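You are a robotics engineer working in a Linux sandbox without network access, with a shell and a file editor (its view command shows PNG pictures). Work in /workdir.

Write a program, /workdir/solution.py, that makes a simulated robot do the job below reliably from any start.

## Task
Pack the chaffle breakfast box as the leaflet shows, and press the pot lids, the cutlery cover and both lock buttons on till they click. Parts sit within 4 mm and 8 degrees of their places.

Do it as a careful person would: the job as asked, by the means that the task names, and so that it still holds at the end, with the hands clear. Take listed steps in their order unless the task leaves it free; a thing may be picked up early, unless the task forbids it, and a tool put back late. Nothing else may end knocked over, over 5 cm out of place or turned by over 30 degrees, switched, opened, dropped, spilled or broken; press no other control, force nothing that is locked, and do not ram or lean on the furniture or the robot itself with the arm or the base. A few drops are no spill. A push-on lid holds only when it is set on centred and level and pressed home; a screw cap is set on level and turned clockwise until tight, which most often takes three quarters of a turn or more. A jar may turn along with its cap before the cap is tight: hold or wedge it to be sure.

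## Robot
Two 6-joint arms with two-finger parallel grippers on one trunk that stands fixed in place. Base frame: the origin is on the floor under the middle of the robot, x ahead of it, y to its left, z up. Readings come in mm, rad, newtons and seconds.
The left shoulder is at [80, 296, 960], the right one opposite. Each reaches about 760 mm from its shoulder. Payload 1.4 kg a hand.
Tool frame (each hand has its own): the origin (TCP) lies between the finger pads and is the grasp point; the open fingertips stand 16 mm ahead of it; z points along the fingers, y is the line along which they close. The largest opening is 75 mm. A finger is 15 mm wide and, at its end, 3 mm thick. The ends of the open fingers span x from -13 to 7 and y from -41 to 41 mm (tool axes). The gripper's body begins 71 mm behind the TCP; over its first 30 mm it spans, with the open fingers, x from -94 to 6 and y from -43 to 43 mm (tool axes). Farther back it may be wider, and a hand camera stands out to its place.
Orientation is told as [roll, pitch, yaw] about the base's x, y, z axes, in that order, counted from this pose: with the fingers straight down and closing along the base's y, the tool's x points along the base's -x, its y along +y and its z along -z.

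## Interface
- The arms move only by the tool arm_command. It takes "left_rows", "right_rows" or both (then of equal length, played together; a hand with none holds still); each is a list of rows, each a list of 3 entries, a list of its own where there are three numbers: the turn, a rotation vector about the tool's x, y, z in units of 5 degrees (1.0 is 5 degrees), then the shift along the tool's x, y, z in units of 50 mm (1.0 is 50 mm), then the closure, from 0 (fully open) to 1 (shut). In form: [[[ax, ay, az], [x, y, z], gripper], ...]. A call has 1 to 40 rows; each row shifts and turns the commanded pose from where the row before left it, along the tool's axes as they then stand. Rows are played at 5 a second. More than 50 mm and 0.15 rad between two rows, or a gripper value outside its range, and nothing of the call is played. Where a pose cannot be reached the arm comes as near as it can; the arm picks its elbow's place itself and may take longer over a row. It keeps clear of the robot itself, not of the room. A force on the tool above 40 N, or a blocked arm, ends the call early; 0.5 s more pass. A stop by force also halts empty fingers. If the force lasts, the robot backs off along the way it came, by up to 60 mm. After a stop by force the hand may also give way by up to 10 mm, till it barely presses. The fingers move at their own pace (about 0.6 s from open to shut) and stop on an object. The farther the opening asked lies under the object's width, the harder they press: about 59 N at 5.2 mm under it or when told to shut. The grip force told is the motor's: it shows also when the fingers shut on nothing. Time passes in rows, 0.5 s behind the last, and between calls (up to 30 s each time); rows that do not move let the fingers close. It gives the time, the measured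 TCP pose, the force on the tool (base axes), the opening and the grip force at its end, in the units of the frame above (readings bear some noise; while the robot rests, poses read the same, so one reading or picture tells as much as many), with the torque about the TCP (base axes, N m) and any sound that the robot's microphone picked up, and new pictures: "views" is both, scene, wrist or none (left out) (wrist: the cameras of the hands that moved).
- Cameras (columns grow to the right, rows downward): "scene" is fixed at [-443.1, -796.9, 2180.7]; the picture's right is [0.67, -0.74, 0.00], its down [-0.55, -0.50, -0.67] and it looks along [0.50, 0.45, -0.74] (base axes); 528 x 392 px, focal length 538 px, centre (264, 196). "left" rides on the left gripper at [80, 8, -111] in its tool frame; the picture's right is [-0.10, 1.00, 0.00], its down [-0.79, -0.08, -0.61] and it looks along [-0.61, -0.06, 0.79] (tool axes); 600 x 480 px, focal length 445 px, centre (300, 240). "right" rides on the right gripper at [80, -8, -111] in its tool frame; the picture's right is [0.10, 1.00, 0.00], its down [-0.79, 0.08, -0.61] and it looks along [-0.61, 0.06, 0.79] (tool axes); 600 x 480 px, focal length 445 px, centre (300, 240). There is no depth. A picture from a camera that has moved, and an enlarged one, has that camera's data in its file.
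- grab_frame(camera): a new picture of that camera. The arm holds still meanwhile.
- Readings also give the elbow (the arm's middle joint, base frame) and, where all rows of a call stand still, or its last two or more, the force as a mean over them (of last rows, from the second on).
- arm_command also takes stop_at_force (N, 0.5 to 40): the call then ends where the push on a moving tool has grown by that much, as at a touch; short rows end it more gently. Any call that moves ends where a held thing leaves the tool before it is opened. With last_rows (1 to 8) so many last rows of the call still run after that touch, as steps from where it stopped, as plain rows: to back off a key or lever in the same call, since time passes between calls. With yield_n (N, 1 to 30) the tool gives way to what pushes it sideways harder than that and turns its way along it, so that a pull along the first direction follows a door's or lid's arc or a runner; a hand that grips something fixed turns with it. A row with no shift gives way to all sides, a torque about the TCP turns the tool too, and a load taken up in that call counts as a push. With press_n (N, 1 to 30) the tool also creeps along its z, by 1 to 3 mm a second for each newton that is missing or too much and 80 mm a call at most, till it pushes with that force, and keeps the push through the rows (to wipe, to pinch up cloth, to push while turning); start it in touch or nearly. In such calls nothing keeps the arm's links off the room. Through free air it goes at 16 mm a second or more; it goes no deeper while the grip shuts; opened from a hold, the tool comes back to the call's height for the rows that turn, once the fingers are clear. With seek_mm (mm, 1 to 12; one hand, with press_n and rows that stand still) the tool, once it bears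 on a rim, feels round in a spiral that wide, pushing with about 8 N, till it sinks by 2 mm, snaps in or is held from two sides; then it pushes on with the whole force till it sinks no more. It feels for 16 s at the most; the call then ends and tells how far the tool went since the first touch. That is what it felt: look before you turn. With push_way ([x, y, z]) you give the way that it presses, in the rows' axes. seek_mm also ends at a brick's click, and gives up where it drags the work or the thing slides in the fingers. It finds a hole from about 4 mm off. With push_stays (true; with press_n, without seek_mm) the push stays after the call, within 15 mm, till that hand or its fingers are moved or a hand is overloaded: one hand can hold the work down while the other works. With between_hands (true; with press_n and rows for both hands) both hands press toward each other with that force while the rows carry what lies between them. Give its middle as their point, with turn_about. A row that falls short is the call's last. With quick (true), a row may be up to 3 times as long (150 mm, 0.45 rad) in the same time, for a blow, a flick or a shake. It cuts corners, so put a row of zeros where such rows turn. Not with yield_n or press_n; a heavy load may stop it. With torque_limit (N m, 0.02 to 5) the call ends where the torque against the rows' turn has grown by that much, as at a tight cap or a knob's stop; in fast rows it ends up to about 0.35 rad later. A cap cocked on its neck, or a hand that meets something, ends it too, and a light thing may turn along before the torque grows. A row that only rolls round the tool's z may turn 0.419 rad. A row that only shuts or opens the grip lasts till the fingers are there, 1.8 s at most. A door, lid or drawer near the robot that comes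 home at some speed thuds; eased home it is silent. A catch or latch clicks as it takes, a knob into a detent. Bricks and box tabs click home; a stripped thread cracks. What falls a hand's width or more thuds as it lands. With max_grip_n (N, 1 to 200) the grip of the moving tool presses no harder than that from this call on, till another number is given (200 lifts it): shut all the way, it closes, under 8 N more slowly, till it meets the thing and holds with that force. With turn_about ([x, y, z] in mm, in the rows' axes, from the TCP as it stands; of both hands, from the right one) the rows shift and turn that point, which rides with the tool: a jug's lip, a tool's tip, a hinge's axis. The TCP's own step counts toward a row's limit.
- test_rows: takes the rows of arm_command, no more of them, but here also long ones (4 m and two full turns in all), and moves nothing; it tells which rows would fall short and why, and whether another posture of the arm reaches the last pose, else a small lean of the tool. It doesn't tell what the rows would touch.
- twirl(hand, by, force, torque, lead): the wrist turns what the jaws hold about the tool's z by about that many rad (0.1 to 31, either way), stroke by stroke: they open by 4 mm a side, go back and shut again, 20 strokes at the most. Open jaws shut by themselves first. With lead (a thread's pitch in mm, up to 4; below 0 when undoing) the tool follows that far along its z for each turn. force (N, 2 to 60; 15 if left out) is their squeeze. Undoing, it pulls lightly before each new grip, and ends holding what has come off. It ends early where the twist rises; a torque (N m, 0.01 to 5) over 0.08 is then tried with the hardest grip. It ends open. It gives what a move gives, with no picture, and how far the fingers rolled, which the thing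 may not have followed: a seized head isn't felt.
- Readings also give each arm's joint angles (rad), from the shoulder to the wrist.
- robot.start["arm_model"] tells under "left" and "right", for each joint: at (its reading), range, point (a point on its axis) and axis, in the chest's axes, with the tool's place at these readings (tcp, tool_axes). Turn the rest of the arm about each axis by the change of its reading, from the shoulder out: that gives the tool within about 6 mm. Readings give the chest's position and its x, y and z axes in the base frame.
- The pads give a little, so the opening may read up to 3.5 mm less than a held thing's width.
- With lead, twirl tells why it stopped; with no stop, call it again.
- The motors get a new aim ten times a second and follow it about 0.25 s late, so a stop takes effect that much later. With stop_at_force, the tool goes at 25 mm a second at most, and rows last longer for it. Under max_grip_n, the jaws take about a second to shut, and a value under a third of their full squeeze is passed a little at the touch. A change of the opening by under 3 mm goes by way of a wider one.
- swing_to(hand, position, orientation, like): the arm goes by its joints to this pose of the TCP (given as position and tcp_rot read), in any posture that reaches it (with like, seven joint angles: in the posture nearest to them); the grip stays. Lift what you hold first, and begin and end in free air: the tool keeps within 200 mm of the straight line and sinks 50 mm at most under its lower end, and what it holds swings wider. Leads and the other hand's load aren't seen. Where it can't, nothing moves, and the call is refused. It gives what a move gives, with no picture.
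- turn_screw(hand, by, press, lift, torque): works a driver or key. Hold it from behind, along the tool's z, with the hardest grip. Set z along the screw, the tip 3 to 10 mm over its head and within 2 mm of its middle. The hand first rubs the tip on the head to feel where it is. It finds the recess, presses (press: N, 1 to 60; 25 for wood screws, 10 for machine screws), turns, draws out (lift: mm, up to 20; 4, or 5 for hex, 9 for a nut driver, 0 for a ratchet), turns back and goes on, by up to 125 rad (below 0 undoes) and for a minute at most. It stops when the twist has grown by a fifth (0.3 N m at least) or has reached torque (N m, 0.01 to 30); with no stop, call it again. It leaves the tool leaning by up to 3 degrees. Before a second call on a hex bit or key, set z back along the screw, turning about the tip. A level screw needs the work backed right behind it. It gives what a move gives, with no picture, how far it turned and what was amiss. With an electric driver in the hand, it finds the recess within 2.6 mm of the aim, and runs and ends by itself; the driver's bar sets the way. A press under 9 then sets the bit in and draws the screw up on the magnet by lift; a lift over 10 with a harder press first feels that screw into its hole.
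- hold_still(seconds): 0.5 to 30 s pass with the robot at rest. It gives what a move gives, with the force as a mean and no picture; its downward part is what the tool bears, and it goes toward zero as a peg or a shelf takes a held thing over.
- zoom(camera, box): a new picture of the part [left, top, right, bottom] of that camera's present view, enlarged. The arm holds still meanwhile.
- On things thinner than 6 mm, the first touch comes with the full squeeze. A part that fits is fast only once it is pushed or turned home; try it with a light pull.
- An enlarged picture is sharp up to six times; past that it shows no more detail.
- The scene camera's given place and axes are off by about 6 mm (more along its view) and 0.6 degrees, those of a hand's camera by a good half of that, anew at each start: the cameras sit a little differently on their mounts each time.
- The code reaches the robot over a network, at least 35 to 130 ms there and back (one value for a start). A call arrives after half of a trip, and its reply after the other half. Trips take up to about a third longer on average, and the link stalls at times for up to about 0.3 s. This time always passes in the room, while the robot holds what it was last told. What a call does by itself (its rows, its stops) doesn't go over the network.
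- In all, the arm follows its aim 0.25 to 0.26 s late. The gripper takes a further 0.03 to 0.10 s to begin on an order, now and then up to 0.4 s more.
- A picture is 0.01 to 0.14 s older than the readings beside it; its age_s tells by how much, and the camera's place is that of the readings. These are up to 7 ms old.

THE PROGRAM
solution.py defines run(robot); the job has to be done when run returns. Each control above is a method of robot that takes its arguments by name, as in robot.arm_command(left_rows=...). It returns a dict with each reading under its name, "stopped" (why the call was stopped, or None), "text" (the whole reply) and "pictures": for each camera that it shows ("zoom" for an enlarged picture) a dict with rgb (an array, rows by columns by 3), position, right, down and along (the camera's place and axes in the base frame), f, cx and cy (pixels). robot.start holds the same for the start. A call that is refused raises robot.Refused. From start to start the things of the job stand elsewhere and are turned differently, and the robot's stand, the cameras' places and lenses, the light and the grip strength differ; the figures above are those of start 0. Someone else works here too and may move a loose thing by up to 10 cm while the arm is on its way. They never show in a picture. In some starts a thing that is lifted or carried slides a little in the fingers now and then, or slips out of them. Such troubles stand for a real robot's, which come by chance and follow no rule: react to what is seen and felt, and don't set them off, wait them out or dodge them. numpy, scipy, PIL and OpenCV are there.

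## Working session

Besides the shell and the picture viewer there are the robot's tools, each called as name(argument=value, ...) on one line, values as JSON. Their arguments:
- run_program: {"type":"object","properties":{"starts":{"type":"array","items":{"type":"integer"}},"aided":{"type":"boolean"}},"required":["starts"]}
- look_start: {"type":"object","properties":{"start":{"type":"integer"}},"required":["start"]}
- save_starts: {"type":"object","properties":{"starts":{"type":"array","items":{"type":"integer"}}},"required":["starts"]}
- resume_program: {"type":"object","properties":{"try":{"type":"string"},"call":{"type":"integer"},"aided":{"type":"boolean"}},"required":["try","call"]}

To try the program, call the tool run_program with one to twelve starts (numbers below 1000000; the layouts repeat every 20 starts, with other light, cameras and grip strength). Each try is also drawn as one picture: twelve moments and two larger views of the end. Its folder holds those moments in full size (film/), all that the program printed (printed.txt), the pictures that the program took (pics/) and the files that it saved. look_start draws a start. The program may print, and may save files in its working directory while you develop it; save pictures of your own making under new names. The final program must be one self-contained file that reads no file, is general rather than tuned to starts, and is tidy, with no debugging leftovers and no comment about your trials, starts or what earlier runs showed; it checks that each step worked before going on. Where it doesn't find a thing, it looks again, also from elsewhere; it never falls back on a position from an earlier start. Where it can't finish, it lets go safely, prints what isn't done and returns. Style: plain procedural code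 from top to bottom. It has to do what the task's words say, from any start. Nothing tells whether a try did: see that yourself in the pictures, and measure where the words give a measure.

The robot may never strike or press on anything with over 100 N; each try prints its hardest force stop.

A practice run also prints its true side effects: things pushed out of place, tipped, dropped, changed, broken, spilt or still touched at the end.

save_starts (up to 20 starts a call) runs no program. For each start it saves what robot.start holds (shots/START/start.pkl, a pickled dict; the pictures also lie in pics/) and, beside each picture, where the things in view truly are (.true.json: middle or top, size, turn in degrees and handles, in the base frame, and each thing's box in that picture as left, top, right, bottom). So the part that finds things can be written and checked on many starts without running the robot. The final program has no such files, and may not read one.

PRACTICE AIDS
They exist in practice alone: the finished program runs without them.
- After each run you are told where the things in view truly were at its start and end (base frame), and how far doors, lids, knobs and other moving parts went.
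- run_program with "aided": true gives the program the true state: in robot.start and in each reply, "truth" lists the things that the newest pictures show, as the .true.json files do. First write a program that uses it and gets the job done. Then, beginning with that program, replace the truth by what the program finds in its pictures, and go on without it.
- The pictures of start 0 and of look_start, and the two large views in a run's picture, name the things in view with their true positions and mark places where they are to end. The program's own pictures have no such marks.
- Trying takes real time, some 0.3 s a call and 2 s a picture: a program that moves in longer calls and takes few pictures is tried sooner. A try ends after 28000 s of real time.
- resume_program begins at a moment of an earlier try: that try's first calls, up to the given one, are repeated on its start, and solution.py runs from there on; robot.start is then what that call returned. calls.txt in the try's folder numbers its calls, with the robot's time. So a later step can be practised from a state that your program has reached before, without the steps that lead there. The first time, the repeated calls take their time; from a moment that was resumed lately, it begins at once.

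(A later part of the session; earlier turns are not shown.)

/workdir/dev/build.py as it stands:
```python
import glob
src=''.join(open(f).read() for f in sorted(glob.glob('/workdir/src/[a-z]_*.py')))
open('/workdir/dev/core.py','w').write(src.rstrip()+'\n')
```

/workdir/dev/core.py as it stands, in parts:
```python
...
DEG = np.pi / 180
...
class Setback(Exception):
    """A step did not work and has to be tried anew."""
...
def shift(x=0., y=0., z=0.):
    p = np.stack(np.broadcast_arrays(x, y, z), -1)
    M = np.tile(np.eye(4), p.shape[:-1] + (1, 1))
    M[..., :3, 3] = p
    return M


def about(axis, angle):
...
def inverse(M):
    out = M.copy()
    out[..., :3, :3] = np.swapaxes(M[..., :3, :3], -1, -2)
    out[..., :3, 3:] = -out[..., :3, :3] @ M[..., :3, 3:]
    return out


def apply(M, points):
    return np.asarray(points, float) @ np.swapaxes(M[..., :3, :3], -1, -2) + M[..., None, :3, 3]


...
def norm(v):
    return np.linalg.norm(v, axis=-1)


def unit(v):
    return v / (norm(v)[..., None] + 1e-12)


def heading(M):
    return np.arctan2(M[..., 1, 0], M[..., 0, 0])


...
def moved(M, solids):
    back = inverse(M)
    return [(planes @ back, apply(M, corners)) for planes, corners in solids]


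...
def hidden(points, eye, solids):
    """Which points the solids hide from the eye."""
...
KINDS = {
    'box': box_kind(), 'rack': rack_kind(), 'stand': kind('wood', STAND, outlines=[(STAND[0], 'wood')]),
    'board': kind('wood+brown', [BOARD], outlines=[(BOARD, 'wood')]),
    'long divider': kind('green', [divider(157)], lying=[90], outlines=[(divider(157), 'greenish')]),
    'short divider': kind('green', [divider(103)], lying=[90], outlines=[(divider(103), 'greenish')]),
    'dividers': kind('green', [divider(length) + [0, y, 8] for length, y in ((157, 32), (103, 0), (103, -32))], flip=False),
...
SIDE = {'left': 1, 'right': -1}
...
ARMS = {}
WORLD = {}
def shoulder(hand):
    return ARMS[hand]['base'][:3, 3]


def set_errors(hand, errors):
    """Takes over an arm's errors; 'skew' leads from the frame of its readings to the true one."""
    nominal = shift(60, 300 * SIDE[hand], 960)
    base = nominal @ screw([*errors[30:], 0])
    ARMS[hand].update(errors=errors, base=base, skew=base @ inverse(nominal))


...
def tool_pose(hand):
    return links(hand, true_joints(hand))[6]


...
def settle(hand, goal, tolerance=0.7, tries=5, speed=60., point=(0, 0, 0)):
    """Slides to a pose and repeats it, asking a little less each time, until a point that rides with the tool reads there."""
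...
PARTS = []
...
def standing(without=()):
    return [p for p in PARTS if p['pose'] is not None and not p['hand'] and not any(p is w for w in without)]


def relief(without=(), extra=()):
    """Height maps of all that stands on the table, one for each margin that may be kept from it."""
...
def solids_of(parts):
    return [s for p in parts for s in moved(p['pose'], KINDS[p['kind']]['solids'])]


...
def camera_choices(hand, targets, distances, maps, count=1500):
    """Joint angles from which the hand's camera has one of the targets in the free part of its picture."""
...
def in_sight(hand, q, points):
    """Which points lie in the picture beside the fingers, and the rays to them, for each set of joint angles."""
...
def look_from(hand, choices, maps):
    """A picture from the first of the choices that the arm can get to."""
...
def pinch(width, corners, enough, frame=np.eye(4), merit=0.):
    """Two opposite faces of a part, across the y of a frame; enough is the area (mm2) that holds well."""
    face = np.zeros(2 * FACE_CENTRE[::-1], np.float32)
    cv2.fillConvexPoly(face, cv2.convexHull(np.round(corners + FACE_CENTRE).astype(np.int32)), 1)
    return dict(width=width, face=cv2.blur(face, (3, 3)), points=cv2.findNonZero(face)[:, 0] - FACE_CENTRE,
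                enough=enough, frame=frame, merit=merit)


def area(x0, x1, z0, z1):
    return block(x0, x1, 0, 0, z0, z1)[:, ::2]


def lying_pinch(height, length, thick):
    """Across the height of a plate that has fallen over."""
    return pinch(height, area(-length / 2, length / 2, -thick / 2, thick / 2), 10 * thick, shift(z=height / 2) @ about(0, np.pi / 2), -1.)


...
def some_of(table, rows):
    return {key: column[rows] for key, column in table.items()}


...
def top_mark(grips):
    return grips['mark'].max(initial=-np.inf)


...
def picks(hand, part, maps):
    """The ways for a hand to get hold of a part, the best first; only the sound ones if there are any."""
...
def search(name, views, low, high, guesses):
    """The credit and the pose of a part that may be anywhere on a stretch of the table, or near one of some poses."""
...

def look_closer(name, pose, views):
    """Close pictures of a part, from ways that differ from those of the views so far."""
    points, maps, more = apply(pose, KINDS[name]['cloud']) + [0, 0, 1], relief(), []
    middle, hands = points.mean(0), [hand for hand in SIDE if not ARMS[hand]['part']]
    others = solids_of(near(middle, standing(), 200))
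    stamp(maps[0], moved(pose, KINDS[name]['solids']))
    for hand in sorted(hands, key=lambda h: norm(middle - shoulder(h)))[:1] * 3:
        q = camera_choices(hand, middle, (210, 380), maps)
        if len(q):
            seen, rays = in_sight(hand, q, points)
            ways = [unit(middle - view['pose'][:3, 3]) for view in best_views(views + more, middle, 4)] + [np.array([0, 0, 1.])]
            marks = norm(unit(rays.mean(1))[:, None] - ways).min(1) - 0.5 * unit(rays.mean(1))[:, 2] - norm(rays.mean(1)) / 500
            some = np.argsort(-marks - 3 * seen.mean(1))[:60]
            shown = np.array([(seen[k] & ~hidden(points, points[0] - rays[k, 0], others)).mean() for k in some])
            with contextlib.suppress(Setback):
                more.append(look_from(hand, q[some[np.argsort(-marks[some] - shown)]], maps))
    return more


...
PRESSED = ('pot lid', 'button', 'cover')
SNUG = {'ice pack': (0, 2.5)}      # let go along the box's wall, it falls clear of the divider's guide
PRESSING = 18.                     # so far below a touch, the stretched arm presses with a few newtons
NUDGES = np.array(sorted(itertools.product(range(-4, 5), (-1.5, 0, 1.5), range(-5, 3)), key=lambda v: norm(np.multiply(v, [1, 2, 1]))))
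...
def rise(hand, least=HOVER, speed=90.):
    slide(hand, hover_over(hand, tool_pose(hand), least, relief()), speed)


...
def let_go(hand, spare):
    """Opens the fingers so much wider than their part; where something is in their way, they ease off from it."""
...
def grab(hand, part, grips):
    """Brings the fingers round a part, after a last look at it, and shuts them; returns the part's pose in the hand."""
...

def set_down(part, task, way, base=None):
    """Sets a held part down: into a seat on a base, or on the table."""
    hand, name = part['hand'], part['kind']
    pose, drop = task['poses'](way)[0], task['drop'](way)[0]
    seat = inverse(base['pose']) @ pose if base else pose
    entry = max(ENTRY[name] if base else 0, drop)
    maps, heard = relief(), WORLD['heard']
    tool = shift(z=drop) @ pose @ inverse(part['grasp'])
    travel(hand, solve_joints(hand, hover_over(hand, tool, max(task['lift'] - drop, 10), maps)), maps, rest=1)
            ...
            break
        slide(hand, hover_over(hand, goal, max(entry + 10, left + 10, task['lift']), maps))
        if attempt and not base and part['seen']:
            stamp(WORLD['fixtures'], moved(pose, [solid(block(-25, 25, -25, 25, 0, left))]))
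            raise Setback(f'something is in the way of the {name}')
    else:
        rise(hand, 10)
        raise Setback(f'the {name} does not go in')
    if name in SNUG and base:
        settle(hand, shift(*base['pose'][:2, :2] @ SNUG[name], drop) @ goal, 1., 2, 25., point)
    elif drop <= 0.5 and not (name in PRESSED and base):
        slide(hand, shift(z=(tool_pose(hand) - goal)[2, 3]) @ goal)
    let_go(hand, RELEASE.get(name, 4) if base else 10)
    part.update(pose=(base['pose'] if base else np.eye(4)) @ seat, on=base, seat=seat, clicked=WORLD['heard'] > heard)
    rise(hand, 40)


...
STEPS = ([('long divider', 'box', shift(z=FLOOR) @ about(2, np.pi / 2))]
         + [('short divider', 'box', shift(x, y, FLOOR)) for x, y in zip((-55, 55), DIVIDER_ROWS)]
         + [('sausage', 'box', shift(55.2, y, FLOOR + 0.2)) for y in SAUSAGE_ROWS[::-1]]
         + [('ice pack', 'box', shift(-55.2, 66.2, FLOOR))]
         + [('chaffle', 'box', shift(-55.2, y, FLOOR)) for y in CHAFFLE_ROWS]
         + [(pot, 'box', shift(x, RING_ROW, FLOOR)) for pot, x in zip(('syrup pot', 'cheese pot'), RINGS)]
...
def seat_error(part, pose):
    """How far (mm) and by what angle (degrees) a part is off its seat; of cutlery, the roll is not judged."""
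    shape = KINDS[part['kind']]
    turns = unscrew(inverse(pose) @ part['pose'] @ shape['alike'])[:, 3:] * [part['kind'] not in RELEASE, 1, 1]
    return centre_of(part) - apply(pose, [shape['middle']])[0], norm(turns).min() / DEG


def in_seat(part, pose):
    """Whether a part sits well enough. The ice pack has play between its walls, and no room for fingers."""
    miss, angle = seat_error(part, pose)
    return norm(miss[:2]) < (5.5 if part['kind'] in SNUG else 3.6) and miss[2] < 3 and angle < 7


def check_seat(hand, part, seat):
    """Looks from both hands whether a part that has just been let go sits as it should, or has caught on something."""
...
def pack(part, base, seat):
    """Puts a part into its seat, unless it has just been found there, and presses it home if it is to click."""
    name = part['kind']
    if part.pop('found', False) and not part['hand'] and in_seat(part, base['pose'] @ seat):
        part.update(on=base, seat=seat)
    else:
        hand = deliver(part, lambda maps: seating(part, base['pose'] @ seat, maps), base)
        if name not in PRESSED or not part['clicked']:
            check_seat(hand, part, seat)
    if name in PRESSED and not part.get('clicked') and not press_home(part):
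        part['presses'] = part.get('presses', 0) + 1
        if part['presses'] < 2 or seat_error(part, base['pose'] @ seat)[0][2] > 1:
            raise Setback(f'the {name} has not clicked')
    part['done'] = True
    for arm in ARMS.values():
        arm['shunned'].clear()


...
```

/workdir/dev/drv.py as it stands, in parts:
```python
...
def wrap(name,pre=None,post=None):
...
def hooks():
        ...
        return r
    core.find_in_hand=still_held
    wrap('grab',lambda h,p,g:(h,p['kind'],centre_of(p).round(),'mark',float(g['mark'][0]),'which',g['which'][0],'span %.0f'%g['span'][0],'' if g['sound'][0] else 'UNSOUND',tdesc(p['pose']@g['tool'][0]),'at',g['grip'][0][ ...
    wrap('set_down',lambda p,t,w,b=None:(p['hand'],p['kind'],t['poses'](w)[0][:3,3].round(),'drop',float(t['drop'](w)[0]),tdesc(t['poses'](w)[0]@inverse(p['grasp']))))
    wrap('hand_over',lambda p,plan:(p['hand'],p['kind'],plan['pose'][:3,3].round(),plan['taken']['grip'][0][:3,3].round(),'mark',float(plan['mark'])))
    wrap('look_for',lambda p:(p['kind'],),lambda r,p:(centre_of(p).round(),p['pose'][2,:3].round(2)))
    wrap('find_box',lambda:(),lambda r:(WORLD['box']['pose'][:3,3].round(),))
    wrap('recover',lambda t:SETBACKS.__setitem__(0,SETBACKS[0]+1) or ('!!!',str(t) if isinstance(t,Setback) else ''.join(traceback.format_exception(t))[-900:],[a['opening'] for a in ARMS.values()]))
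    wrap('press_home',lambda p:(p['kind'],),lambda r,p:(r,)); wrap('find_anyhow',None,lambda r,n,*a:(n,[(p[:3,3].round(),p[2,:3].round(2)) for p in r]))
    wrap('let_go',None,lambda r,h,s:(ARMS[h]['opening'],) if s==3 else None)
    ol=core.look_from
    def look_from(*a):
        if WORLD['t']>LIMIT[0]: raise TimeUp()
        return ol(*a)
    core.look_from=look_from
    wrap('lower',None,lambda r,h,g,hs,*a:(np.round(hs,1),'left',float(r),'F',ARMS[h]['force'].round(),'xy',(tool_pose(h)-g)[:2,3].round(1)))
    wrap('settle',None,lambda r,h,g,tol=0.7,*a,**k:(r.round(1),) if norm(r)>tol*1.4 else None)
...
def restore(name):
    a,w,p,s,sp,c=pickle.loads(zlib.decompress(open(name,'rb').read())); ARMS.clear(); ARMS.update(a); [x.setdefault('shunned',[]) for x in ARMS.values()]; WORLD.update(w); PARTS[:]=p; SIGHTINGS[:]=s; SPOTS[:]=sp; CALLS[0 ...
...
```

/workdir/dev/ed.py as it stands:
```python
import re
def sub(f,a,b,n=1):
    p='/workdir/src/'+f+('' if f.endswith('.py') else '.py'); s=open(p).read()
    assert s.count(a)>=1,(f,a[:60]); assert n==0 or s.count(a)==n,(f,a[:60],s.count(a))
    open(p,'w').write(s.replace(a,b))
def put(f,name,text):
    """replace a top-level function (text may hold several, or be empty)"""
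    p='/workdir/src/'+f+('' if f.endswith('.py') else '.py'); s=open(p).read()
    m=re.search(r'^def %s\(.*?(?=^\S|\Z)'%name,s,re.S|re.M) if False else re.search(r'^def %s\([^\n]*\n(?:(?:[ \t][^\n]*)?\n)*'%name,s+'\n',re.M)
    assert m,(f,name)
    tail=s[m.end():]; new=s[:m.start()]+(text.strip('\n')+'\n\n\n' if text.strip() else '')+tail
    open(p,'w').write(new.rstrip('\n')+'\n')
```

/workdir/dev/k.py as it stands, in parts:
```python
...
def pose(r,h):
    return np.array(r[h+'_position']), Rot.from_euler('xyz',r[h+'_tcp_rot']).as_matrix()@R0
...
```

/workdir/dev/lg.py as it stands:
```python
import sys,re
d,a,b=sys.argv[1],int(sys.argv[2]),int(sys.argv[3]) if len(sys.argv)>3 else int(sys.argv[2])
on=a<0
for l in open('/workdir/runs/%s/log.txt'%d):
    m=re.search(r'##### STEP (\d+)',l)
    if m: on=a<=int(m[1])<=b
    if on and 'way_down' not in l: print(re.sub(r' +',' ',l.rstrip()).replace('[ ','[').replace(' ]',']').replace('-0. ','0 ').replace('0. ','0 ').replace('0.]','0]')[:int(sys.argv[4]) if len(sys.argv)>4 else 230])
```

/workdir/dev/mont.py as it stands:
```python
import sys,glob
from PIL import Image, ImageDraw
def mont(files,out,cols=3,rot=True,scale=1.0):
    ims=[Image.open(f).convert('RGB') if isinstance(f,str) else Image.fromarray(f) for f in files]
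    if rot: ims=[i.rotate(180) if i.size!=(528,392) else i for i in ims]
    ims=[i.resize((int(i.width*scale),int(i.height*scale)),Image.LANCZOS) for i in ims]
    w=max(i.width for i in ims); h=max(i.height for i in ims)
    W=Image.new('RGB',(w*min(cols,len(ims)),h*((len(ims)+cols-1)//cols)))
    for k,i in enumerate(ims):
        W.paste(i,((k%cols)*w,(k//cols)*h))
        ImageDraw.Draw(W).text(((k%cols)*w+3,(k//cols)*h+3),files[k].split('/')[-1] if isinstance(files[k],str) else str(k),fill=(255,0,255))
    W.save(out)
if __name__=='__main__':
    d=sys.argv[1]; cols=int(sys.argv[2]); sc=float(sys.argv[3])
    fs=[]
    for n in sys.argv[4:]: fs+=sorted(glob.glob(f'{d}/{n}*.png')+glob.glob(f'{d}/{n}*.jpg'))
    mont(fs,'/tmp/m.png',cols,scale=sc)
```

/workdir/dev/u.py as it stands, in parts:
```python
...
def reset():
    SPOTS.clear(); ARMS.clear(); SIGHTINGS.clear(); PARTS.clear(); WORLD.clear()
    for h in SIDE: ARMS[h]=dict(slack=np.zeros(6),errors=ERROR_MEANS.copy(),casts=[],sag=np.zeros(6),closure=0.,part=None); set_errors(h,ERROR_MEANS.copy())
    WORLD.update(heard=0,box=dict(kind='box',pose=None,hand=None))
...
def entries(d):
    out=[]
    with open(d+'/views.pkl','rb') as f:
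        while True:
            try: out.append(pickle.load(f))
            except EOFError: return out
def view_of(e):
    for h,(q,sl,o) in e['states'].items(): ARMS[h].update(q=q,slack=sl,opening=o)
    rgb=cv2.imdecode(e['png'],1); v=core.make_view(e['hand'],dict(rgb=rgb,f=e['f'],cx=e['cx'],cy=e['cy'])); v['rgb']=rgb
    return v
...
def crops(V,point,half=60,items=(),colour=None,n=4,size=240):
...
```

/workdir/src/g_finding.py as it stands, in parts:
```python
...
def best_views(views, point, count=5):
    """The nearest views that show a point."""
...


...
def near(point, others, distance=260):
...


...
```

```bash
cd /workdir; cat > /tmp/e1.py <<'E'
import sys; sys.path.insert(0,'/workdir/dev')
from ed import *
put('i_observing','look_closer','''
def look_closer(name, pose, views):
    """Close pictures of a part, from ways that differ from those of the views so far."""
    points, maps, more = apply(pose, KINDS[name]['cloud']) + [0, 0, 1], relief(extra=moved(pose, KINDS[name]['solids'])), []
    middle, others = points.mean(0), solids_of(near(pose[:3, 3], standing(), 200))
    hands = sorted([hand for hand in SIDE if not ARMS[hand]['part']], key=lambda hand: norm(middle - shoulder(hand)))
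    for hand in hands[:1] * 2 + hands[-1:]:
        q = camera_choices(hand, middle, (210, 380), maps)
        if len(q):
            seen, rays = in_sight(hand, q, points)
            ways = [unit(middle - view['pose'][:3, 3]) for view in best_views(views + more, middle, 4)] + [np.array([0, 0, 1.])]
            marks = norm(unit(rays.mean(1))[:, None] - ways).min(1) - 0.5 * unit(rays.mean(1))[:, 2] - norm(rays.mean(1)) / 500
            some = np.argsort(-marks - 3 * seen.mean(1))[:60]
            shown = np.array([(seen[k] & ~hidden(points, points[0] - rays[k, 0], others)).mean() for k in some])
            with contextlib.suppress(Setback):
                more.append(look_from(hand, q[some[np.argsort(-marks[some] - shown)]], maps))
    return more
''')
E
python3 /tmp/e1.py; python3 dev/build.py; python3 dev/lg.py 030_start34 5 5 200 | cut -c1-220 | head -60; ls ck | grep -E "^(79|34)_" | tr '\n' ' '
```

```text
 568.9 c385 p85 ##### STEP 5 ice pack
 568.9 c385 p85 grab left ice pack [532. 420 766.] mark 12.22 which 0 span 24 lean23 roll0 at [-4. 0 54.] slant [0 0 0]
 579.2 c388 p86 observe ice pack s1.00 d[1.7 0.2 -0.4 0 0 -0] warp [-0.2 0 -0.9 0 0 -0]
 584.9 c394 p86 lower -> [8.6 0] left -0.85 F [5. 0 -0] xy [-1.2 -0.2]
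 587.4 c397 p86 grab -> opening 23.50
 588.9 c399 p87 set_down left ice pack [492. 27. 743.] drop 24.03 lean23 roll0
 600.5 c403 p89 observe box s0.82 d[-0.2 0.6 0 0 0 0.1] ice pack s0.94 d[-1.1 0.2 1.9 -0.1 0 0.3] warp [0.6 -0.2 -0.3 0 0.1 0.1]
 611.1 c415 p89 lower -> [56. 51. 44.3 37.5 30.8 24.] left 21.79 F [0 -1. -1.] xy [-1.5 1.2]
 612.9 c417 p89 settle -> [-2.8 0.8 -0.7]
 619.1 c422 p91 observe box s0.82 d[0.5 0.2 0 0 0 -0.1] ice pack s0.90 d[-0.9 -2.4 0.3 -2.9 -0.1 -0.1] warp [0.5 -0.3 -0.1 -0.1 0.1 0]
 619.1 c422 p91 seat_error -> ice pack [-0.6 1.3 7.1] 10.32
 619.1 c422 p91 recover !!! the ice pack sits askew [28.3, 21.8]
 624.6 c423 p91 recover !!! no hand can get hold of the ice pack [28.3, 21.8]
 624.6 c423 p91 look_for ice pack
 637.5 c433 p96 find_anyhow -> ice pack [(array([498., 29., 764.]), array([-0.44, 0.13, 0.89]))]
 637.5 c433 p96 look_for -> [495. 17. 788.] [-0.44 0.13 0.89]
 637.5 c433 p96 seat_error -> ice pack [2.4 -9.4 17.9] 27.42
 637.5 c433 p96 grab left ice pack [495. 17. 788.] mark 8.90 which 0 span 24 lean29 roll8 at [-20 0 53.] slant [0 0 0]
 648.4 c436 p97 observe box s0.85 d[0 -0.1 0 0 0 -0.1] ice pack s0.17 d[0.1 0 0 0 0 -0.1] warp [-0.1 0 -0.1 0 0 -0]
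 648.4 c436 p97 recover !!! the ice pack is not where it was [30.5, 21.8]
 648.4 c436 p97 look_for box
 657.2 c446 p102 find_again -> box True [427. -28. 779.] -90.18
 657.2 c446 p102 refit_riders -> (True, 7)
 657.2 c446 p102 look_for -> [427. -28. 779.] [0 0 1.]
 657.2 c446 p102 look_for ice pack
 667.0 c456 p107 find_anyhow -> ice pack [(array([503., 33., 767.]), array([-0.4 , 0.39, 0.83]))]
 667.0 c456 p107 look_for -> [493. 21. 789.] [-0.4 0.39 0.83]
 667.0 c456 p107 seat_error -> ice pack [0.4 -6.2 19.7] 34.18
 667.0 c456 p107 grab left ice pack [493. 21. 789.] mark 5.39 which 0 span 27 lean17 roll17 at [-30 0 53.] slant [-9. 0 6.]
 677.2 c459 p108 observe box s0.86 d[0.1 0 0 0.1 0 0.1] ice pack s0.31 d[-0.1 0 0.2 0 0.1 0.1] warp [0 -0.2 0.7 0.2 0 0]
 677.2 c459 p108 recover !!! the ice pack is not where it was [33.6, 21.8]
 677.2 c459 p108 look_for box
 686.3 c469 p113 find_again -> box True [426. -28. 779.] -90.20
 686.3 c469 p113 refit_riders -> (True, 22)
 686.3 c469 p113 look_for -> [426. -28. 779.] [0 0 1.]
 686.3 c469 p113 look_for ice pack
 696.5 c479 p118 find_anyhow -> ice pack [(array([512., 24., 754.]), array([-0.17, -0.39, 0.9]))]
 696.5 c479 p118 look_for -> [501. 28. 778.] [-0.17 -0.39 0.9]
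 696.5 c479 p118 seat_error -> ice pack [8.3 1.8 8.] 25.20
 696.5 c479 p118 recover !!! no hand can get hold of the ice pack [33.6, 21.8]
 696.5 c479 p118 look_for ice pack
 710.2 c489 p123 find_anyhow -> ice pack [(array([506., 23., 755.]), array([-0.26, -0.28, 0.92]))]
 710.2 c489 p123 look_for -> [498. 30 780] [-0.26 -0.28 0.92]
 710.2 c489 p123 seat_error -> ice pack [5.4 3.1 9.8] 22.66
 710.2 c489 p123 grab left ice pack [498. 30 780] mark 8.32 which 0 span 24 lean17 roll16 at [-32. 0 60] slant [0 0 0]
 720.2 c492 p124 observe box s0.77 d[0.1 -0.1 0 0 0 -0.1] ice pack s0.55 d[-2.6 -2.8 -1.9 -0.4 -0.5 1.6] warp [0 0 0.1 0 -0.1 -0]
 725.9 c497 p124 lower -> [9.6 0] left 1.46 F [0 0 1.] xy [0.8 -0.6]
 727.7 c499 p124 grab -> opening 23.70
 729.8 c501 p125 set_down left ice pack [493. 26. 744.] drop 17.93 lean19 roll0
 742.1 c506 p127 in_hand True slid [9.4 -0.5 -6.8 4.9 4.6 1.2]
 742.1 c506 p127 observe box s0.83 d[-0.5 1.4 0 0 0 -0.1] ice pack s0.67 d[0.1 0.8 0.2 1.6 0 -0.1] warp [0.3 -0.1 0.7 -0.1 0 -0.1]
 742.1 c506 p127 GIVING UP STEP 5 the ice pack has slid in the fingers
 742.1 c506 p127 set_down left ice pack [340 165. 740] drop 0.00 lean16 roll7
 748.2 c508 p128 in_hand True slid [-12.9 0.3 16.4 0.2 -0.8 -0.1]
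 748.2 c508 p128 observe ice pack s0.94 d[0 -0.1 -0.1 0 -0.1 0] warp [0 0 0 0 0 -0]
 752.2 c512 p128 lower -> [-3.5] left -4.18 F [-2. 1. 1.] xy [0.8 0.4]
 764.7 c520 p128 === CHECKPOINT step 6 call 520 cpu 122 rss 343 04:13
34_1022.2.ck 34_1059.3.ck 34_1116.5.ck 34_1152.5.ck 34_1188.8.ck 34_1237.1.ck 34_125.9.ck 34_1282.3.ck 34_1315.2.ck 34_1353.6.ck 34_1392.7.ck 34_1428.9.ck 34_382.8.ck 34_427.3.ck 34_480.2.ck 34_518.6.ck 34_568.9.ck 34_764.7.ck 34_801.0.ck 34_847.1.ck 34_911.3.ck 79_1000.5.ck 79_1044.0.ck 79_1086.2.ck 79_1301.6.ck 79_1336.4.ck 79_135.7.ck 79_1381.2.ck 79_1421.1.ck 79_1451.4.ck 79_1494.7.ck 79_1533.1.ck 79_1579.0.ck 79_1619.2.ck 79_1656.6.ck 79_1694.4.ck 79_509.4.ck 79_652.1.ck 79_737.6.ck 79_779.5.ck 79_909.9.ck 79_959.4.ck 
```

```bash
cd /workdir; sed -n 1,215p src/h_grips.py
```

```text
# ---------------------------------------------------------------- choosing grips

PAD = np.array([(x, 0, z) for z in np.arange(14, -11, -2.5) for x in np.arange(3, max(-13, 0.92 * z - 19), -2.5)])
FACE_CENTRE = np.array([100, 70])


def pinch(width, corners, enough, frame=np.eye(4), merit=0.):
    """Two opposite faces of a part, across the y of a frame; enough is the area (mm2) that holds well."""
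    face = np.zeros(2 * FACE_CENTRE[::-1], np.float32)
    cv2.fillConvexPoly(face, cv2.convexHull(np.round(corners + FACE_CENTRE).astype(np.int32)), 1)
    return dict(width=width, face=cv2.blur(face, (3, 3)), points=cv2.findNonZero(face)[:, 0] - FACE_CENTRE,
                enough=enough, frame=frame, merit=merit)


def area(x0, x1, z0, z1):
    return block(x0, x1, 0, 0, z0, z1)[:, ::2]


def lying_pinch(height, length, thick):
    """Across the height of a plate that has fallen over."""
    return pinch(height, area(-length / 2, length / 2, -thick / 2, thick / 2), 10 * thick, shift(z=height / 2) @ about(0, np.pi / 2), -1.)


PINCHES = {
    'long divider': [pinch(3, area(-77, 77, 2, 53), 200), lying_pinch(54, 150, 6)],
    'short divider': [pinch(3, area(-50, 50, 2, 53), 200), lying_pinch(54, 96, 6)],
    'chaffle': [pinch(12.8, 43 * np.c_[np.cos(np.linspace(0, np.pi)), np.sin(np.linspace(0, np.pi))], 170), lying_pinch(46.4, 12, 9)],
    'ice pack': [pinch(24, area(-41, 41, 5, 50), 120), lying_pinch(53, 80, 13)],
    'sausage': [pinch(19.8, area(-36, 36, 8, 12), 50)],
    'syrup pot': [pinch(38.2, area(-2, 2, 1, 37), 70)], 'cheese pot': [pinch(38.2, area(-2, 2, 1, 37), 70)],
    'pot lid': [pinch(45.2, area(-2, 2, 1, 9), 32)], 'button': [pinch(20, area(-2, 2, 1, 12), 42)],
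    'fork': [pinch(10.8, area(-65, 18, 2, 8), 50)], 'spoon': [pinch(10.8, area(-65, 18, 2, 8), 50)],
    'cover': [pinch(57.2, area(-78, 78, 1, 11), 90)],
    'lid': [pinch(49.6, area(-75, 75, 5, 16), 100)] + [pinch(2.6, area(-40, 40, 5, 16), 100, shift(y=y), -2.) for y in (-23.5, 23.5)],
    'box': [pinch(9.5, area(-4.7, 4.7, 25, 54), 130, shift(y=s * 78.1)) for s in (1, -1)]
    + [pinch(2.5, area(30 * e, 95 * e, 30, 61), 220, shift(y=s * 81.5)) for s in (1, -1) for e in (1, -1)]}
SLANTED = {'long divider': 1., 'short divider': 1., 'chaffle': 1.2, 'ice pack': 1.2, 'sausage': 0.8,
           'lid': 0.3, 'cover': 0.15, 'fork': 0.4, 'spoon': 0.4}
DROPS = {'sausage': (0, 8), 'ice pack': (0, 26), 'fork': (6, 11), 'spoon': (6, 11), 'chaffle': (0, 8)}
RELEASE = {'fork': 3, 'spoon': 3}
LEVEL_MERIT = np.array([-np.inf, 0, 1.4, 2.3, 2.8, 3.])
HOVER = 45.


def shape_grips(name, which, tools):
    """Centres tool poses, in the part's frame, between the faces of their pinches and tells how well they hold.

    A tool may come at a slant; 'grip' is its pose once the part has turned into the fingers.
    A grip is 'sound' if the part may be lifted with it.
    """
    count = len(tools)
    out = dict(which=which, tool=tools.copy(), grip=tools.copy(), sound=np.zeros(count, bool),
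               span=np.zeros(count), width=np.zeros(count), mark=np.zeros(count))
    for k, faces in enumerate(PINCHES[name]):
        these = which == k
        local = inverse(faces['frame']) @ tools[these]
        pads, sign = apply(local, PAD), np.sign(local[:, 1, 1])
        across = local[:, :3, 1] * sign[:, None]
        reaches, areas, middle = [], [], 0
        for s in (1, -1):
            way = (s * faces['width'] / 2 - pads[..., 1]) / across[:, 1:2]
            hits = pads[..., ::2] + way[..., None] * across[:, None, ::2]
            touch = lookup(faces['face'], hits + FACE_CENTRE)
            reaches.append(np.where(touch > 0.3, s * way, -200).max(1, initial=-200))
            areas.append(touch.sum(1) * 6.25)
            middle = middle + (touch * hits[..., 0]).sum(1) / (2 * touch.sum(1) + 1e-6)
        local[:, :3, 3] += across * (reaches[0] - reaches[1])[:, None] / 2
        slant, hold = np.arccos(np.minimum(across[:, 1], 1)), np.minimum(*areas) / faces['enough']
        square = screw(np.c_[0 * across, unit(np.cross(across, [0, 1, 0])) * slant[:, None]]) @ local
        square[:, :3, 3] = local[:, :3, 3] * [1, 0, 1]
        lever = abs(middle - apply(inverse(faces['frame']), [KINDS[name]['middle']])[0, 0])
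        out['tool'][these], out['grip'][these] = faces['frame'] @ local, faces['frame'] @ square
        out['span'][these], out['width'][these] = sum(reaches), faces['width']
        out['sound'][these] = (hold > 0.6) & (slant < (0.08 if 'divider' in name else 0.22))
        out['mark'][these] = np.where((hold > 0.25) & (slant < SLANTED.get(name, 0) + 0.01),
                                      faces['merit'] + 4 * np.minimum(hold, 1) - lever / 30 - 3 * slant, -np.inf)
    return out


def some_of(table, rows):
    return {key: column[rows] for key, column in table.items()}


def together(*tables):
    return {key: np.concatenate([table[key] for table in tables]) for key in tables[0]}


def best_of(table, count=None):
    order = np.argsort(-table['mark'])
    return some_of(table, order[np.isfinite(table['mark'][order])][:count])


def spots_on(name, which):
    """Poses on the upper faces of pinches."""
    spots = np.zeros((len(which), 4, 4))
    for k, faces in enumerate(PINCHES[name]):
        x, z = faces['points'][RANDOM.integers(len(faces['points']), size=(2, (which == k).sum()))].T
        spots[which == k] = faces['frame'] @ shift(x[:, 0], 0, z.max(1))
    return spots


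def pad_spots(count):
    return shift(*-PAD[RANDOM.integers(len(PAD) // 2, size=count)].T)


def square_grips(name, count):
    """Grips that come square to the faces."""
    which = RANDOM.integers(len(PINCHES[name]), size=count)
    turns = about(1, np.pi + RANDOM.uniform(-1.3, 1.3, count) * RANDOM.choice([0.3, 1], count)) @ about(2, RANDOM.choice([0, np.pi], count))
    return shape_grips(name, which, spots_on(name, which) @ turns @ pad_spots(count))


def slanting_grips(hand, part, count=20000):
    """Grips that come from where the arm can reach."""
    name, away, batches = part['kind'], (centre_of(part) - shoulder(hand))[:2], []
    least = np.arcsin(np.clip((norm(away) - 600) / 240, 0, 0.75))
    while len(batches) < 15 and sum(np.isfinite(batch['mark']).sum() for batch in batches) < 1500:
        which = RANDOM.integers(len(PINCHES[name]), size=count)
        yaw, lean, roll = RANDOM.uniform([-1.3, least, -2.1], [1.3, 1.3, 2.1], (count, 3)).T
        yaw = np.arctan2(away[1], away[0]) + yaw * RANDOM.choice([0.4, 1], count)
        tools, spots = about(2, yaw) @ about(1, -lean) @ about(2, roll) @ about(1, np.pi), part['pose'] @ spots_on(name, which)
        tools[:, :3, 3] = spots[:, :3, 3]
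        good = np.flatnonzero(abs((tools[:, :3, 1] * spots[:, :3, 1]).sum(1)) > np.cos(SLANTED[name]))
        tools, which = tools[good] @ pad_spots(len(good)), which[good]
        good = np.flatnonzero(tools[:, 2, 3] + (tools[:, 2, :3] @ np.vstack(BODY + CAMERA).T).min(1) > TABLE + 2)
        good = good[comfort(hand, tools[good]) > 0][:3000]
        batches.append(shape_grips(name, which[good], inverse(part['pose']) @ tools[good]))
    return together(*batches)


def comfort(hand, tools, q=None):
    """How easily the arm takes tool poses: 1 with room to spare, below 0 where it cannot."""
    q = solve_joints(hand, tools) if q is None else q
    reach = 516 * (np.cos(0.09) - np.cos((np.nan_to_num(q[..., 2]) - 0.24) / 2))
    return np.minimum(np.minimum(joint_room(hand, q) / 0.15, reach / 20), 1)


def rate(hand, tools, openings, worth, maps, lift):
    """Marks for tool poses at which to take or leave a part, coming from and going to a height above."""
    shape = tools.shape[:-2]
    tools, openings, worth = tools.reshape(-1, 4, 4), np.broadcast_to(openings, shape).ravel(), np.broadcast_to(worth, shape).ravel()
    marks, worth = np.full(len(tools), -np.inf), worth - np.arccos(np.clip(-tools[:, 2, 2], -1, 1)) ** 2
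    some = np.flatnonzero(np.isfinite(worth) & (tools[:, 2, 2] < -0.25))
    for height in (lift, 0):
        q = solve_joints(hand, shift(z=height) @ tools[some])
        ease = comfort(hand, None, q)
        worth[some] += ease
        some, q = some[ease > 0.1], q[ease > 0.1]
    marks[some] = worth[some] + LEVEL_MERIT[clearance(tools[some], openings[some], maps)] - 0.12 * abs(q - true_joints(hand))[:, 5]
    cramped = (norm((tools[some, :3, 3] - shoulder(hand))[:, :2]) < 370) | (tools[some, 0] @ [86, 0, -120, 1] < 215) | (tools[some, 0, 3] < 290)
    cramped &= np.isfinite(marks[some])
    marks[some[cramped][body_gap(hand, q[cramped]) < 0]] = -np.inf
    for tool in ARMS[hand]['shunned']:
        marks[some] -= 2 * np.exp(-(norm(tools[some, :2, 3] - tool[:2, 3]) / 40) ** 2 - ((tools[some, :3, :3] - tool[:3, :3]) ** 2).sum((1, 2)) / 0.3)
    return marks.reshape(shape)


def spin_of(name, numbers):
    """Turns about a part's spin axis, chosen by numbers from 0 to 1."""
    shape = KINDS[name]
    angles = {2: 2 * np.pi * numbers, 0: 0.7 * (2 * numbers - 1) * abs(2 * numbers - 1), None: 0 * numbers}[shape['spin']]
    return shift(*shape['middle']) @ about(shape['spin'] or 0, angles) @ shift(*-shape['middle'])


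def taking(part, maps):
    """The task of picking a part up. A way of doing it: the spin of the grip about the part, and the opening."""
    name, spares = part['kind'], (5, 7) if part.get('on') is WORLD['box'] else (7, 29)

    def tools_for(grips, ways):
        return (part['pose'] @ spin_of(name, ways[:, 0]) @ grips['tool'][:, None],
                np.minimum(grips['span'][:, None] + np.interp(ways[:, 1], (0, 1), spares), FULL_OPENING))

    def judge(hand, grips, ways):
        tools, openings = tools_for(grips, ways)
        tipping = abs((part['pose'] @ (grips['tool'] - grips['grip']))[:, 2, 1:2])
        return rate(hand, tools, openings, -(6 if 'divider' in name else 0 if name == 'sausage' else 3) * tipping - openings / 60, maps, HOVER)
    return dict(key='take', judge=judge, tools=tools_for, size=2, count=4 if KINDS[name]['spin'] is None else 40)


def seating(part, seat, maps):
    """The task of setting a part into its seat. A way of doing it: its spin, its end for end, the height to let go from."""
    name, lift = part['kind'], max(25., TABLE + RIM + 14 - seat[2, 3])

    def drop_for(ways):
        return np.interp(ways[:, 2], (0.23, 1), DROPS.get(name, (0, 0)))

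    def poses_for(ways):
        return seat @ about(2, np.pi * (ways[:, 1] > 0.5) * KINDS[name]['flip']) @ spin_of(name, ways[:, 0])

    def judge(hand, grips, ways):
        tools = shift(z=drop_for(ways)) @ poses_for(ways) @ grips['grip'][:, None]
        worth = -0.15 * drop_for(ways) - 3 * (ways[:, 1] > 0.5) * (name == 'lid')
        return rate(hand, tools, grips['width'][:, None] + (0 if name in RELEASE else 4), worth, maps, lift)
    return dict(key='leave', judge=judge, drop=drop_for, poses=poses_for, size=3, lift=lift,
                count=40 if KINDS[name]['spin'] is not None else 12 if name in DROPS else 4)


def parking(part, maps, hands, reserved=()):
    """The task of standing a part on a free spot within reach of one of the hands. A way of doing it: turn and place."""
    shape, here = KINDS[part['kind']], centre_of(part)[:2]
    taken = np.where(WORLD['table'], maps[0], 2 * TABLE)
    stamp(taken, reserved)
    room = cv2.distanceTransform((taken < TABLE + 2).astype(np.uint8), cv2.DIST_L2, 3)
    spots = np.argwhere(room[::5, ::5] > 16 + shape['size'][1] / 2) * 5 + ORIGIN
    spots = spots[np.argsort(np.min([np.maximum(norm(spots - shoulder(h)[:2]), 480) for h in hands], 0) + norm(spots - here) / 5)[:2500]]

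    def poses_for(ways):
        x, y = spots[(ways[:, 1] % 1 * len(spots)).astype(int)].T
        return shift(x, y, TABLE) @ about(2, 2 * np.pi * ways[:, 0])

    def judge(hand, grips, ways):
        poses = poses_for(ways)
        free = room[cells(apply(poses, shape['cloud']))].min(1)
```

```bash
cd /workdir; sed -n 95,235p src/c_arm.py; sed -n 215,275p src/h_grips.py
```

```text
    room = np.minimum(read - LOW, HIGH - read).min(-1)
    return np.nan_to_num(np.minimum(room, q[..., 2] - LOW[2]), nan=-1.)


def nominal_mount(hand):
    s = SIDE[hand]
    along = unit(np.array([-0.6064, -0.0591 * s, 0.793]))
    down = unit(np.cross(along, [-0.097 * s, 0.9953, 0]))
    M = shift(80.4, 7.8 * s, -111)
    M[:3, :3] = np.c_[np.cross(down, along), down, along]
    return M


def mount(hand):
    return nominal_mount(hand) @ screw(ARMS[hand]['errors'][:6])


def finger_corners(side, rows):
    return np.array([(x, side * y, z) for z, x0, x1, thick in rows for x in (x0, x1) for y in (0, thick)])


FINGER_SOLIDS = {s: [solid(finger_corners(s, rows), 1.5) for rows in (FINGER[:3], FINGER[2:])] for s in (1, -1)}
BODY = [block(-94, 6, -44, 44, -101, -71), block(-74, -14, -30, 30, -200, -101)]
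CAMERA = [block(74, 102, -22, 22, -134, -106), block(-14, 76, -6, 6, -130, -112)]
BODY_SOLIDS = [solid(corners, 4) for corners in (block(-94, 6, -62, 62, -101, -62), BODY[1])]
CAMERA_SOLIDS = [solid(corners, 4) for corners in CAMERA]
LINK_SOLIDS = {1: solid(block(-35, 35, -35, 35, -30, 294)), 2: solid(block(-30, 275, -35, 35, -20, 90)),
               3: solid(block(-35, 35, -35, 35, -100, 30))}


def arm_solids(hand, frames, opening, camera=True):
    parts = BODY_SOLIDS + (CAMERA_SOLIDS if camera else [])
    for s in (1, -1):
        parts = parts + moved(shift(y=s * opening / 2), FINGER_SOLIDS[s])
    return moved(frames[6], parts) + [moved(frames[k], [body])[0] for k, body in LINK_SOLIDS.items() if camera]


def read(reply):
    """Takes over the readings of a reply, and counts the clicks that were heard."""
    WORLD['heard'] += bool(re.search(r'heard:.*(click|snap)', reply.get('text', '')))
    for hand, arm in ARMS.items():
        if hand + '_position' in reply:
            M = shift(*reply[hand + '_position'])
            M[:3, :3] = Rotation.from_euler('xyz', reply[hand + '_tcp_rot']).as_matrix()
            q = solve_joints(hand, arm['skew'] @ M @ about(1, np.pi), 0.9999)
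            arm['slack'] = np.clip(arm['slack'] + (q - arm.get('q', q)) / BACKLASH, -1, 1)
            arm.update(q=q, opening=reply[hand + '_opening'], force=np.array(reply[hand + '_wrist_force']))
    return reply


def resync(hand):
    """Sets the commanded pose to the one that is read, so that it is known again."""
    arm, robot = ARMS[hand], WORLD['robot']
    arm['aim'] = arm['q'].copy()
    M = inverse(arm['skew']) @ links(hand, arm['aim'])[6] @ about(1, np.pi)
    try:
        read(robot.swing_to(hand=hand, position=M[:3, 3].tolist(),
                            orientation=Rotation.from_matrix(M[:3, :3]).as_euler('xyz').tolist()))
    except robot.Refused:
        pass


def send(hand, path=(), rest=0, closing=0., **options):
    """Plays commanded joint angles, one set a row, and then some rows at rest; the fingers close by so many mm meanwhile."""
    arm = ARMS[hand]
    path = [arm['aim']] + list(path)
    path = np.array(path + [path[-1]] * rest)
    tools = links(hand, path)[6]
    steps = unscrew(inverse(tools[:-1]) @ tools[1:])
    closures = np.clip(arm['closure'] + np.linspace(0, closing / FULL_OPENING, len(steps)), 0, 1).tolist()
    rows = [[(v[3:] / (5 * DEG)).round(6).tolist(), (v[:3] / 50).round(6).tolist(), closure] for v, closure in zip(steps, closures)]
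    arm['closure'] = closures[-1]
    for first in range(0, len(rows), 40):
        try:
            reply = read(WORLD['robot'].arm_command(**{hand + '_rows': rows[first:first + 40]}, **options))
        except WORLD['robot'].Refused as refusal:
            raise Setback(f'the {hand} arm refused a move') from refusal
        arm['aim'] = path[min(first + 40, len(rows))]
        if reply['stopped'] or 'out of reach' in reply['text']:
            arm['shunned'].append(tools[-1])
            resync(hand)
            raise Setback(f'the {hand} arm stopped: {reply["stopped"] or "out of reach"}')
    return reply


def in_rows(hand, corners, pace, gently=False):
    """Cuts a path through joint angles into rows, at a share of the greatest speed; gently eases in and out."""
    dense = np.vstack([np.linspace(a, b, 25)[1:] for a, b in zip(corners, corners[1:])])
    dense = np.vstack([corners[0], dense])
    tools = links(hand, dense)[6]
    steps = unscrew(inverse(tools[:-1]) @ tools[1:])
    cost = np.max([norm(steps[:, :3]) / 48, norm(steps[:, 3:]) / 0.143, abs(np.diff(dense, axis=0)).max(1) / 0.25], 0)
    done = np.r_[0, np.cumsum(cost + 1e-9)] / pace
    marks = np.linspace(0, done[-1], int(done[-1]) + 2)[1:]
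    if gently:
        marks = np.convolve(np.r_[0, 0, marks, done[-1], done[-1]], np.ones(3) / 3, 'valid')
    return np.array([np.interp(marks, done, column) for column in dense.T]).T


def grip(hand, opening, force=200):
    """Opens or shuts the fingers. A thing that turns between them may end the call early, so it is repeated."""
    ARMS[hand]['closure'] = float(np.clip(1 - opening / FULL_OPENING, 0, 1))
    try:
        send(hand, rest=1, max_grip_n=force)
    except Setback:
        send(hand, rest=1, max_grip_n=force)


def straight(hand, start, goal, pieces=6):
    """True joint angles along the straight way between two tool poses."""
    step = unscrew(inverse(start) @ goal)
    return solve_joints(hand, start @ screw(np.linspace(0, 1, pieces + 1)[:, None] * step), 0.9999)


def slide(hand, goal, speed=60., **options):
    """Moves the tool straight to a pose (speed in mm/s), with each joint led by its friction."""
    arm = ARMS[hand]
    way = straight(hand, tool_pose(hand), goal)
    room = joint_room(hand, way)
    if room[-1] < -0.03 or room.min() < min(room[0], 0) - 0.03:
        raise Setback(f'the {hand} arm cannot go straight there')
    way = way + np.linspace(arm['q'] - way[0], read_joints(hand, way[-1]) - way[-1], len(way))
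    rows = in_rows(hand, way, min(speed / 240, 0.8))
    lead = STICTION * np.tanh(np.diff(rows, axis=0, prepend=way[:1]) / (0.15 * DEG))
    rows = np.clip(rows + lead + arm['sag'], LOW - [0, 0, 0.06, 0, 0, 0], HIGH)
    send(hand, np.vstack([in_rows(hand, [arm['aim'], rows[0]], 1.), rows[1:]]), **options)
    return lead[-1]


def settle(hand, goal, tolerance=0.7, tries=5, speed=60., point=(0, 0, 0)):
    """Slides to a pose and repeats it, asking a little less each time, until a point that rides with the tool reads there."""
    arm = ARMS[hand]
    for done in range(tries):
        lead = slide(hand, goal, speed)
        miss = (apply(tool_pose(hand), [point]) - apply(goal, [point]))[0]
        if norm(miss) > 18:
            break
        arm['sag'] = np.clip(0.6 * arm['sag'] + 0.4 * (arm['aim'] - lead - arm['q']), -1.5 * DEG, 1.5 * DEG)
        if norm(miss * [1, 1, 0.6]) < tolerance * (1 + 0.04 * done ** 2):
            break
    return miss
        free = room[cells(apply(poses, shape['cloud']))].min(1)
        far = np.min([norm(poses[:, :2, 3] - shoulder(h)[:2]) for h in hands], 0)
        worth = np.where(free > 14, np.minimum(free, 35) / 12 - 3, -np.inf) - np.maximum(far - 480, 0) / 30 - norm(poses[:, :2, 3] - here) / 400
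        return rate(hand, poses @ grips['grip'][:, None], grips['width'][:, None] + 10, worth, maps, HOVER)
    return dict(key='leave', judge=judge, drop=lambda ways: 0 * ways[:, 0], poses=poses_for, size=2, lift=HOVER, count=240)


def with_task(hand, grips, task, known=None, more=1):
    """The grips that serve for a task as well, each with its best way of doing it; known ways are varied."""
    count = task['count'] * more
    ways = (RANDOM.permuted(np.indices((count, task['size']))[0], axis=0) + RANDOM.random((count, task['size']))) / count
    if known is not None:
        varied = known[RANDOM.integers(len(known), size=count // 3)]
        ways = np.vstack([known[:2], varied + RANDOM.normal(size=varied.shape) * RANDOM.choice([0.015, 0.1], varied.shape), ways[:count // 4 + 1]])
    marks = task['judge'](hand, grips, ways)
    return best_of({**grips, 'mark': grips['mark'] + marks.max(1), task['key']: ways[marks.argmax(1)]})


def improved(hand, name, grips, tasks, rounds=3):
    """Of the grips and of variations of the best, those that serve for all the tasks, the best first."""
    grips = best_of(grips)
    for task in tasks:
        grips = with_task(hand, grips, task)
    for turn in range(rounds if len(grips['mark']) else 0):
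        parents = some_of(grips, (RANDOM.random(200) ** 2 * min(len(grips['mark']), 16)).astype(int))
        slanting = abs(parents['tool'] - parents['grip']).max((1, 2)) > 0.005
        moves = RANDOM.normal(size=(200, 6)) * [5, 0, 3, 0.1, 0.16, 0.1] * RANDOM.choice([0.25, 1], (200, 1)) * 0.8 ** turn
        moves[~slanting, 3::2] = 0
        children = shape_grips(name, parents['which'], parents['tool'] @ screw(moves))
        children = best_of(some_of(children, children['sound'] >= parents['sound']))
        for task in tasks:
            children = with_task(hand, children, task, grips[task['key']][:8])
        grips = best_of(together(grips, children))
    return grips


def top_mark(grips):
    return grips['mark'].max(initial=-np.inf)


def sound_first(grips):
    return some_of(grips, grips['sound']) if grips['sound'].any() else grips


def picks(hand, part, maps):
    """The ways for a hand to get hold of a part, the best first; only the sound ones if there are any."""
    name, task = part['kind'], taking(part, maps)
    grips = sound_first(improved(hand, name, square_grips(name, 300 if KINDS[name]['spin'] is not None else 1500), [task]))
    if name in SLANTED and not (top_mark(grips) > 7 and grips['sound'][0]):
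        grips = best_of(together(grips, improved(hand, name, slanting_grips(hand, part), [task], rounds=8)))
    return sound_first(grips)


def leavings(hand, name, task):
    """The grips with which a hand can set a part down, the best first."""
    return sound_first(improved(hand, name, square_grips(name, 20000 // max(task['count'], 25)), [task], rounds=2))


# ---------------------------------------------------------------- passing a part from hand to hand

HAND_BALLS = np.array([(x, s * y, z, r, s) for s in (1, -1) for x, y, z, r in
```

```bash
cd /workdir; cat > /tmp/e1.py <<'E'
import sys; sys.path.insert(0,'/workdir/dev')
from ed import *
sub('h_grips',"lying_pinch(53, 80, 13)],","lying_pinch(53, 80, 13), pinch(24, area(-43, 43, 47, 53), 120, merit=-8.)],")
sub('j_handling',"SNUG = {'ice pack': (0, 2.5)}      # let go along the box's wall, it falls clear of the divider's guide\n","")
sub('j_handling',"""    if name in SNUG and base:
        settle(hand, shift(*base['pose'][:2, :2] @ SNUG[name], drop) @ goal, 1., 2, 25., point)
""","""    if name == 'ice pack' and base:
        roll_to_wall(hand, part, shift(z=drop) @ goal)
""")
sub('j_handling',"def set_down(part",'''def roll_to_wall(hand, part, tool):
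    """Rolls the ice pack from a tool pose till its foot is at the box's wall, from where it falls clear of the divider's guide."""
    top = apply(part['grasp'], [[0, 0, 50]])[0]
    pivot = shift(*apply(tool, [top])[0]) @ about(2, heading(WORLD['box']['pose']))
    with contextlib.suppress(Setback):
        settle(hand, pivot @ about(0, 5 * DEG) @ inverse(pivot) @ tool, 1., 2, 25., top)


def ease_off_guide(part, seat):
    """Pinches an ice pack that has caught on the divider's guide and lets it fall anew; returns the hand that did it."""
    maps, box = relief(), WORLD['box']
    hand, grips = max(((hand, picks(hand, part, maps)) for hand in SIDE), key=lambda option: top_mark(option[1]))
    if not len(grips['mark']):
        part['lost'] = True
        raise Setback('no hand can get hold of the ice pack')
    grab(hand, part, some_of(grips, [0]))
    roll_to_wall(hand, part, shift(z=2) @ tool_pose(hand))
    let_go(hand, 4)
    part.update(pose=box['pose'] @ seat, on=box, seat=seat)
    rise(hand, 40)
    return hand


def set_down(part''')
sub('k_job',"(5.5 if part['kind'] in SNUG else 3.6)","(5.5 if part['kind'] == 'ice pack' else 3.6)")
sub('k_job',"""        part.update(on=base, seat=seat)
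    else:
""","""        part.update(on=base, seat=seat)
    elif name == 'ice pack' and part.get('on') is base and norm(seat_error(part, base['pose'] @ seat)[0]) < 14 and part.get('easings', 0) < 3:
        part['easings'] = part.get('easings', 0) + 1
        check_seat(ease_off_guide(part, seat), part, seat)
    else:
""")
sub('../dev/drv',"wrap('find_anyhow',None,lambda r,n,*a:(n,[(p[:3,3].round(),p[2,:3].round(2)) for p in r]))","wrap('search',None,lambda r,n,*a:(n,float(r[0]),None if r[1] is None else (apply(r[1],[KINDS[n]['middle']])[0].round(),r[1][2,:3].round(2)))); wrap('ease_off_guide',lambda p,s:())")
E
python3 /tmp/e1.py; python3 dev/build.py; grep -n "SNUG" src/*.py
cat > /tmp/t1.py <<'E'
import sys; sys.path.insert(0,'/workdir/dev')
from u import *
import u, drv, core
def case(run,ck,name,rngs,guess=None,pick=None):
    reset(); drv.restore('/workdir/ck/'+ck)
    for h,a in ARMS.items(): set_errors(h,a['errors'])
    E=entries('/workdir/runs/'+run); rows=[]
    part=[p for p in PARTS if p['kind']==name and not p.get('done')][0]; old=part['pose']; part['pose']=None
    for a,b in rngs:
        V=[view_of(e) for e in E[a:b]]; t=time.time()
        c=np.array(pick,float); g=[] if guess is None else [guess()]
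        m,pose=search(name,V,c-180,c+180,g)
        print(run,a,'%.2f'%m,None if pose is None else (apply(pose,[KINDS[name]['middle']])[0].round(),pose[2,:3].round(2)),'%.0fs'%(time.time()-t),flush=True)
        if pose is not None: rows.append(np.hstack(crops(V,apply(pose,[KINDS[name]['middle']])[0],75,[(KINDS[name],pose,(255,0,255))],n=5,size=200)))
    return rows
R=case('030_start79','79_779.5.ck','sausage',[(114,119),(120,125),(126,131),(132,137)],None,(480,90))
R+=case('030_start34','34_568.9.ck','ice pack',[(91,96),(102,107),(113,118)],lambda:WORLD['box']['pose']@STEPS[5][2]@shift(z=7)@about(1,-0.17),(490,30))
cv2.imwrite('/tmp/m.png',np.vstack(R)[...,::-1])
E
python3 /tmp/t1.py
```

```text
030_start79 114 0.90 (array([471.,  95., 788.]), array([-0.71, -0.65, -0.27])) 7s
030_start79 120 0.92 (array([470.,  95., 789.]), array([0.71, 0.04, 0.7 ])) 7s
030_start79 126 0.91 (array([470.,  94., 789.]), array([-0.68,  0.04,  0.73])) 7s
030_start79 132 0.92 (array([470.,  95., 789.]), array([0.71, 0.13, 0.69])) 6s
030_start34 91 0.69 (array([497.,  29., 777.]), array([0.14, 0.1 , 0.99])) 10s
030_start34 102 0.77 (array([494.,  26., 775.]), array([ 0.21, -0.02,  0.98])) 4s
030_start34 113 0.79 (array([492.,  28., 777.]), array([ 0.15, -0.13,  0.98])) 6s
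```

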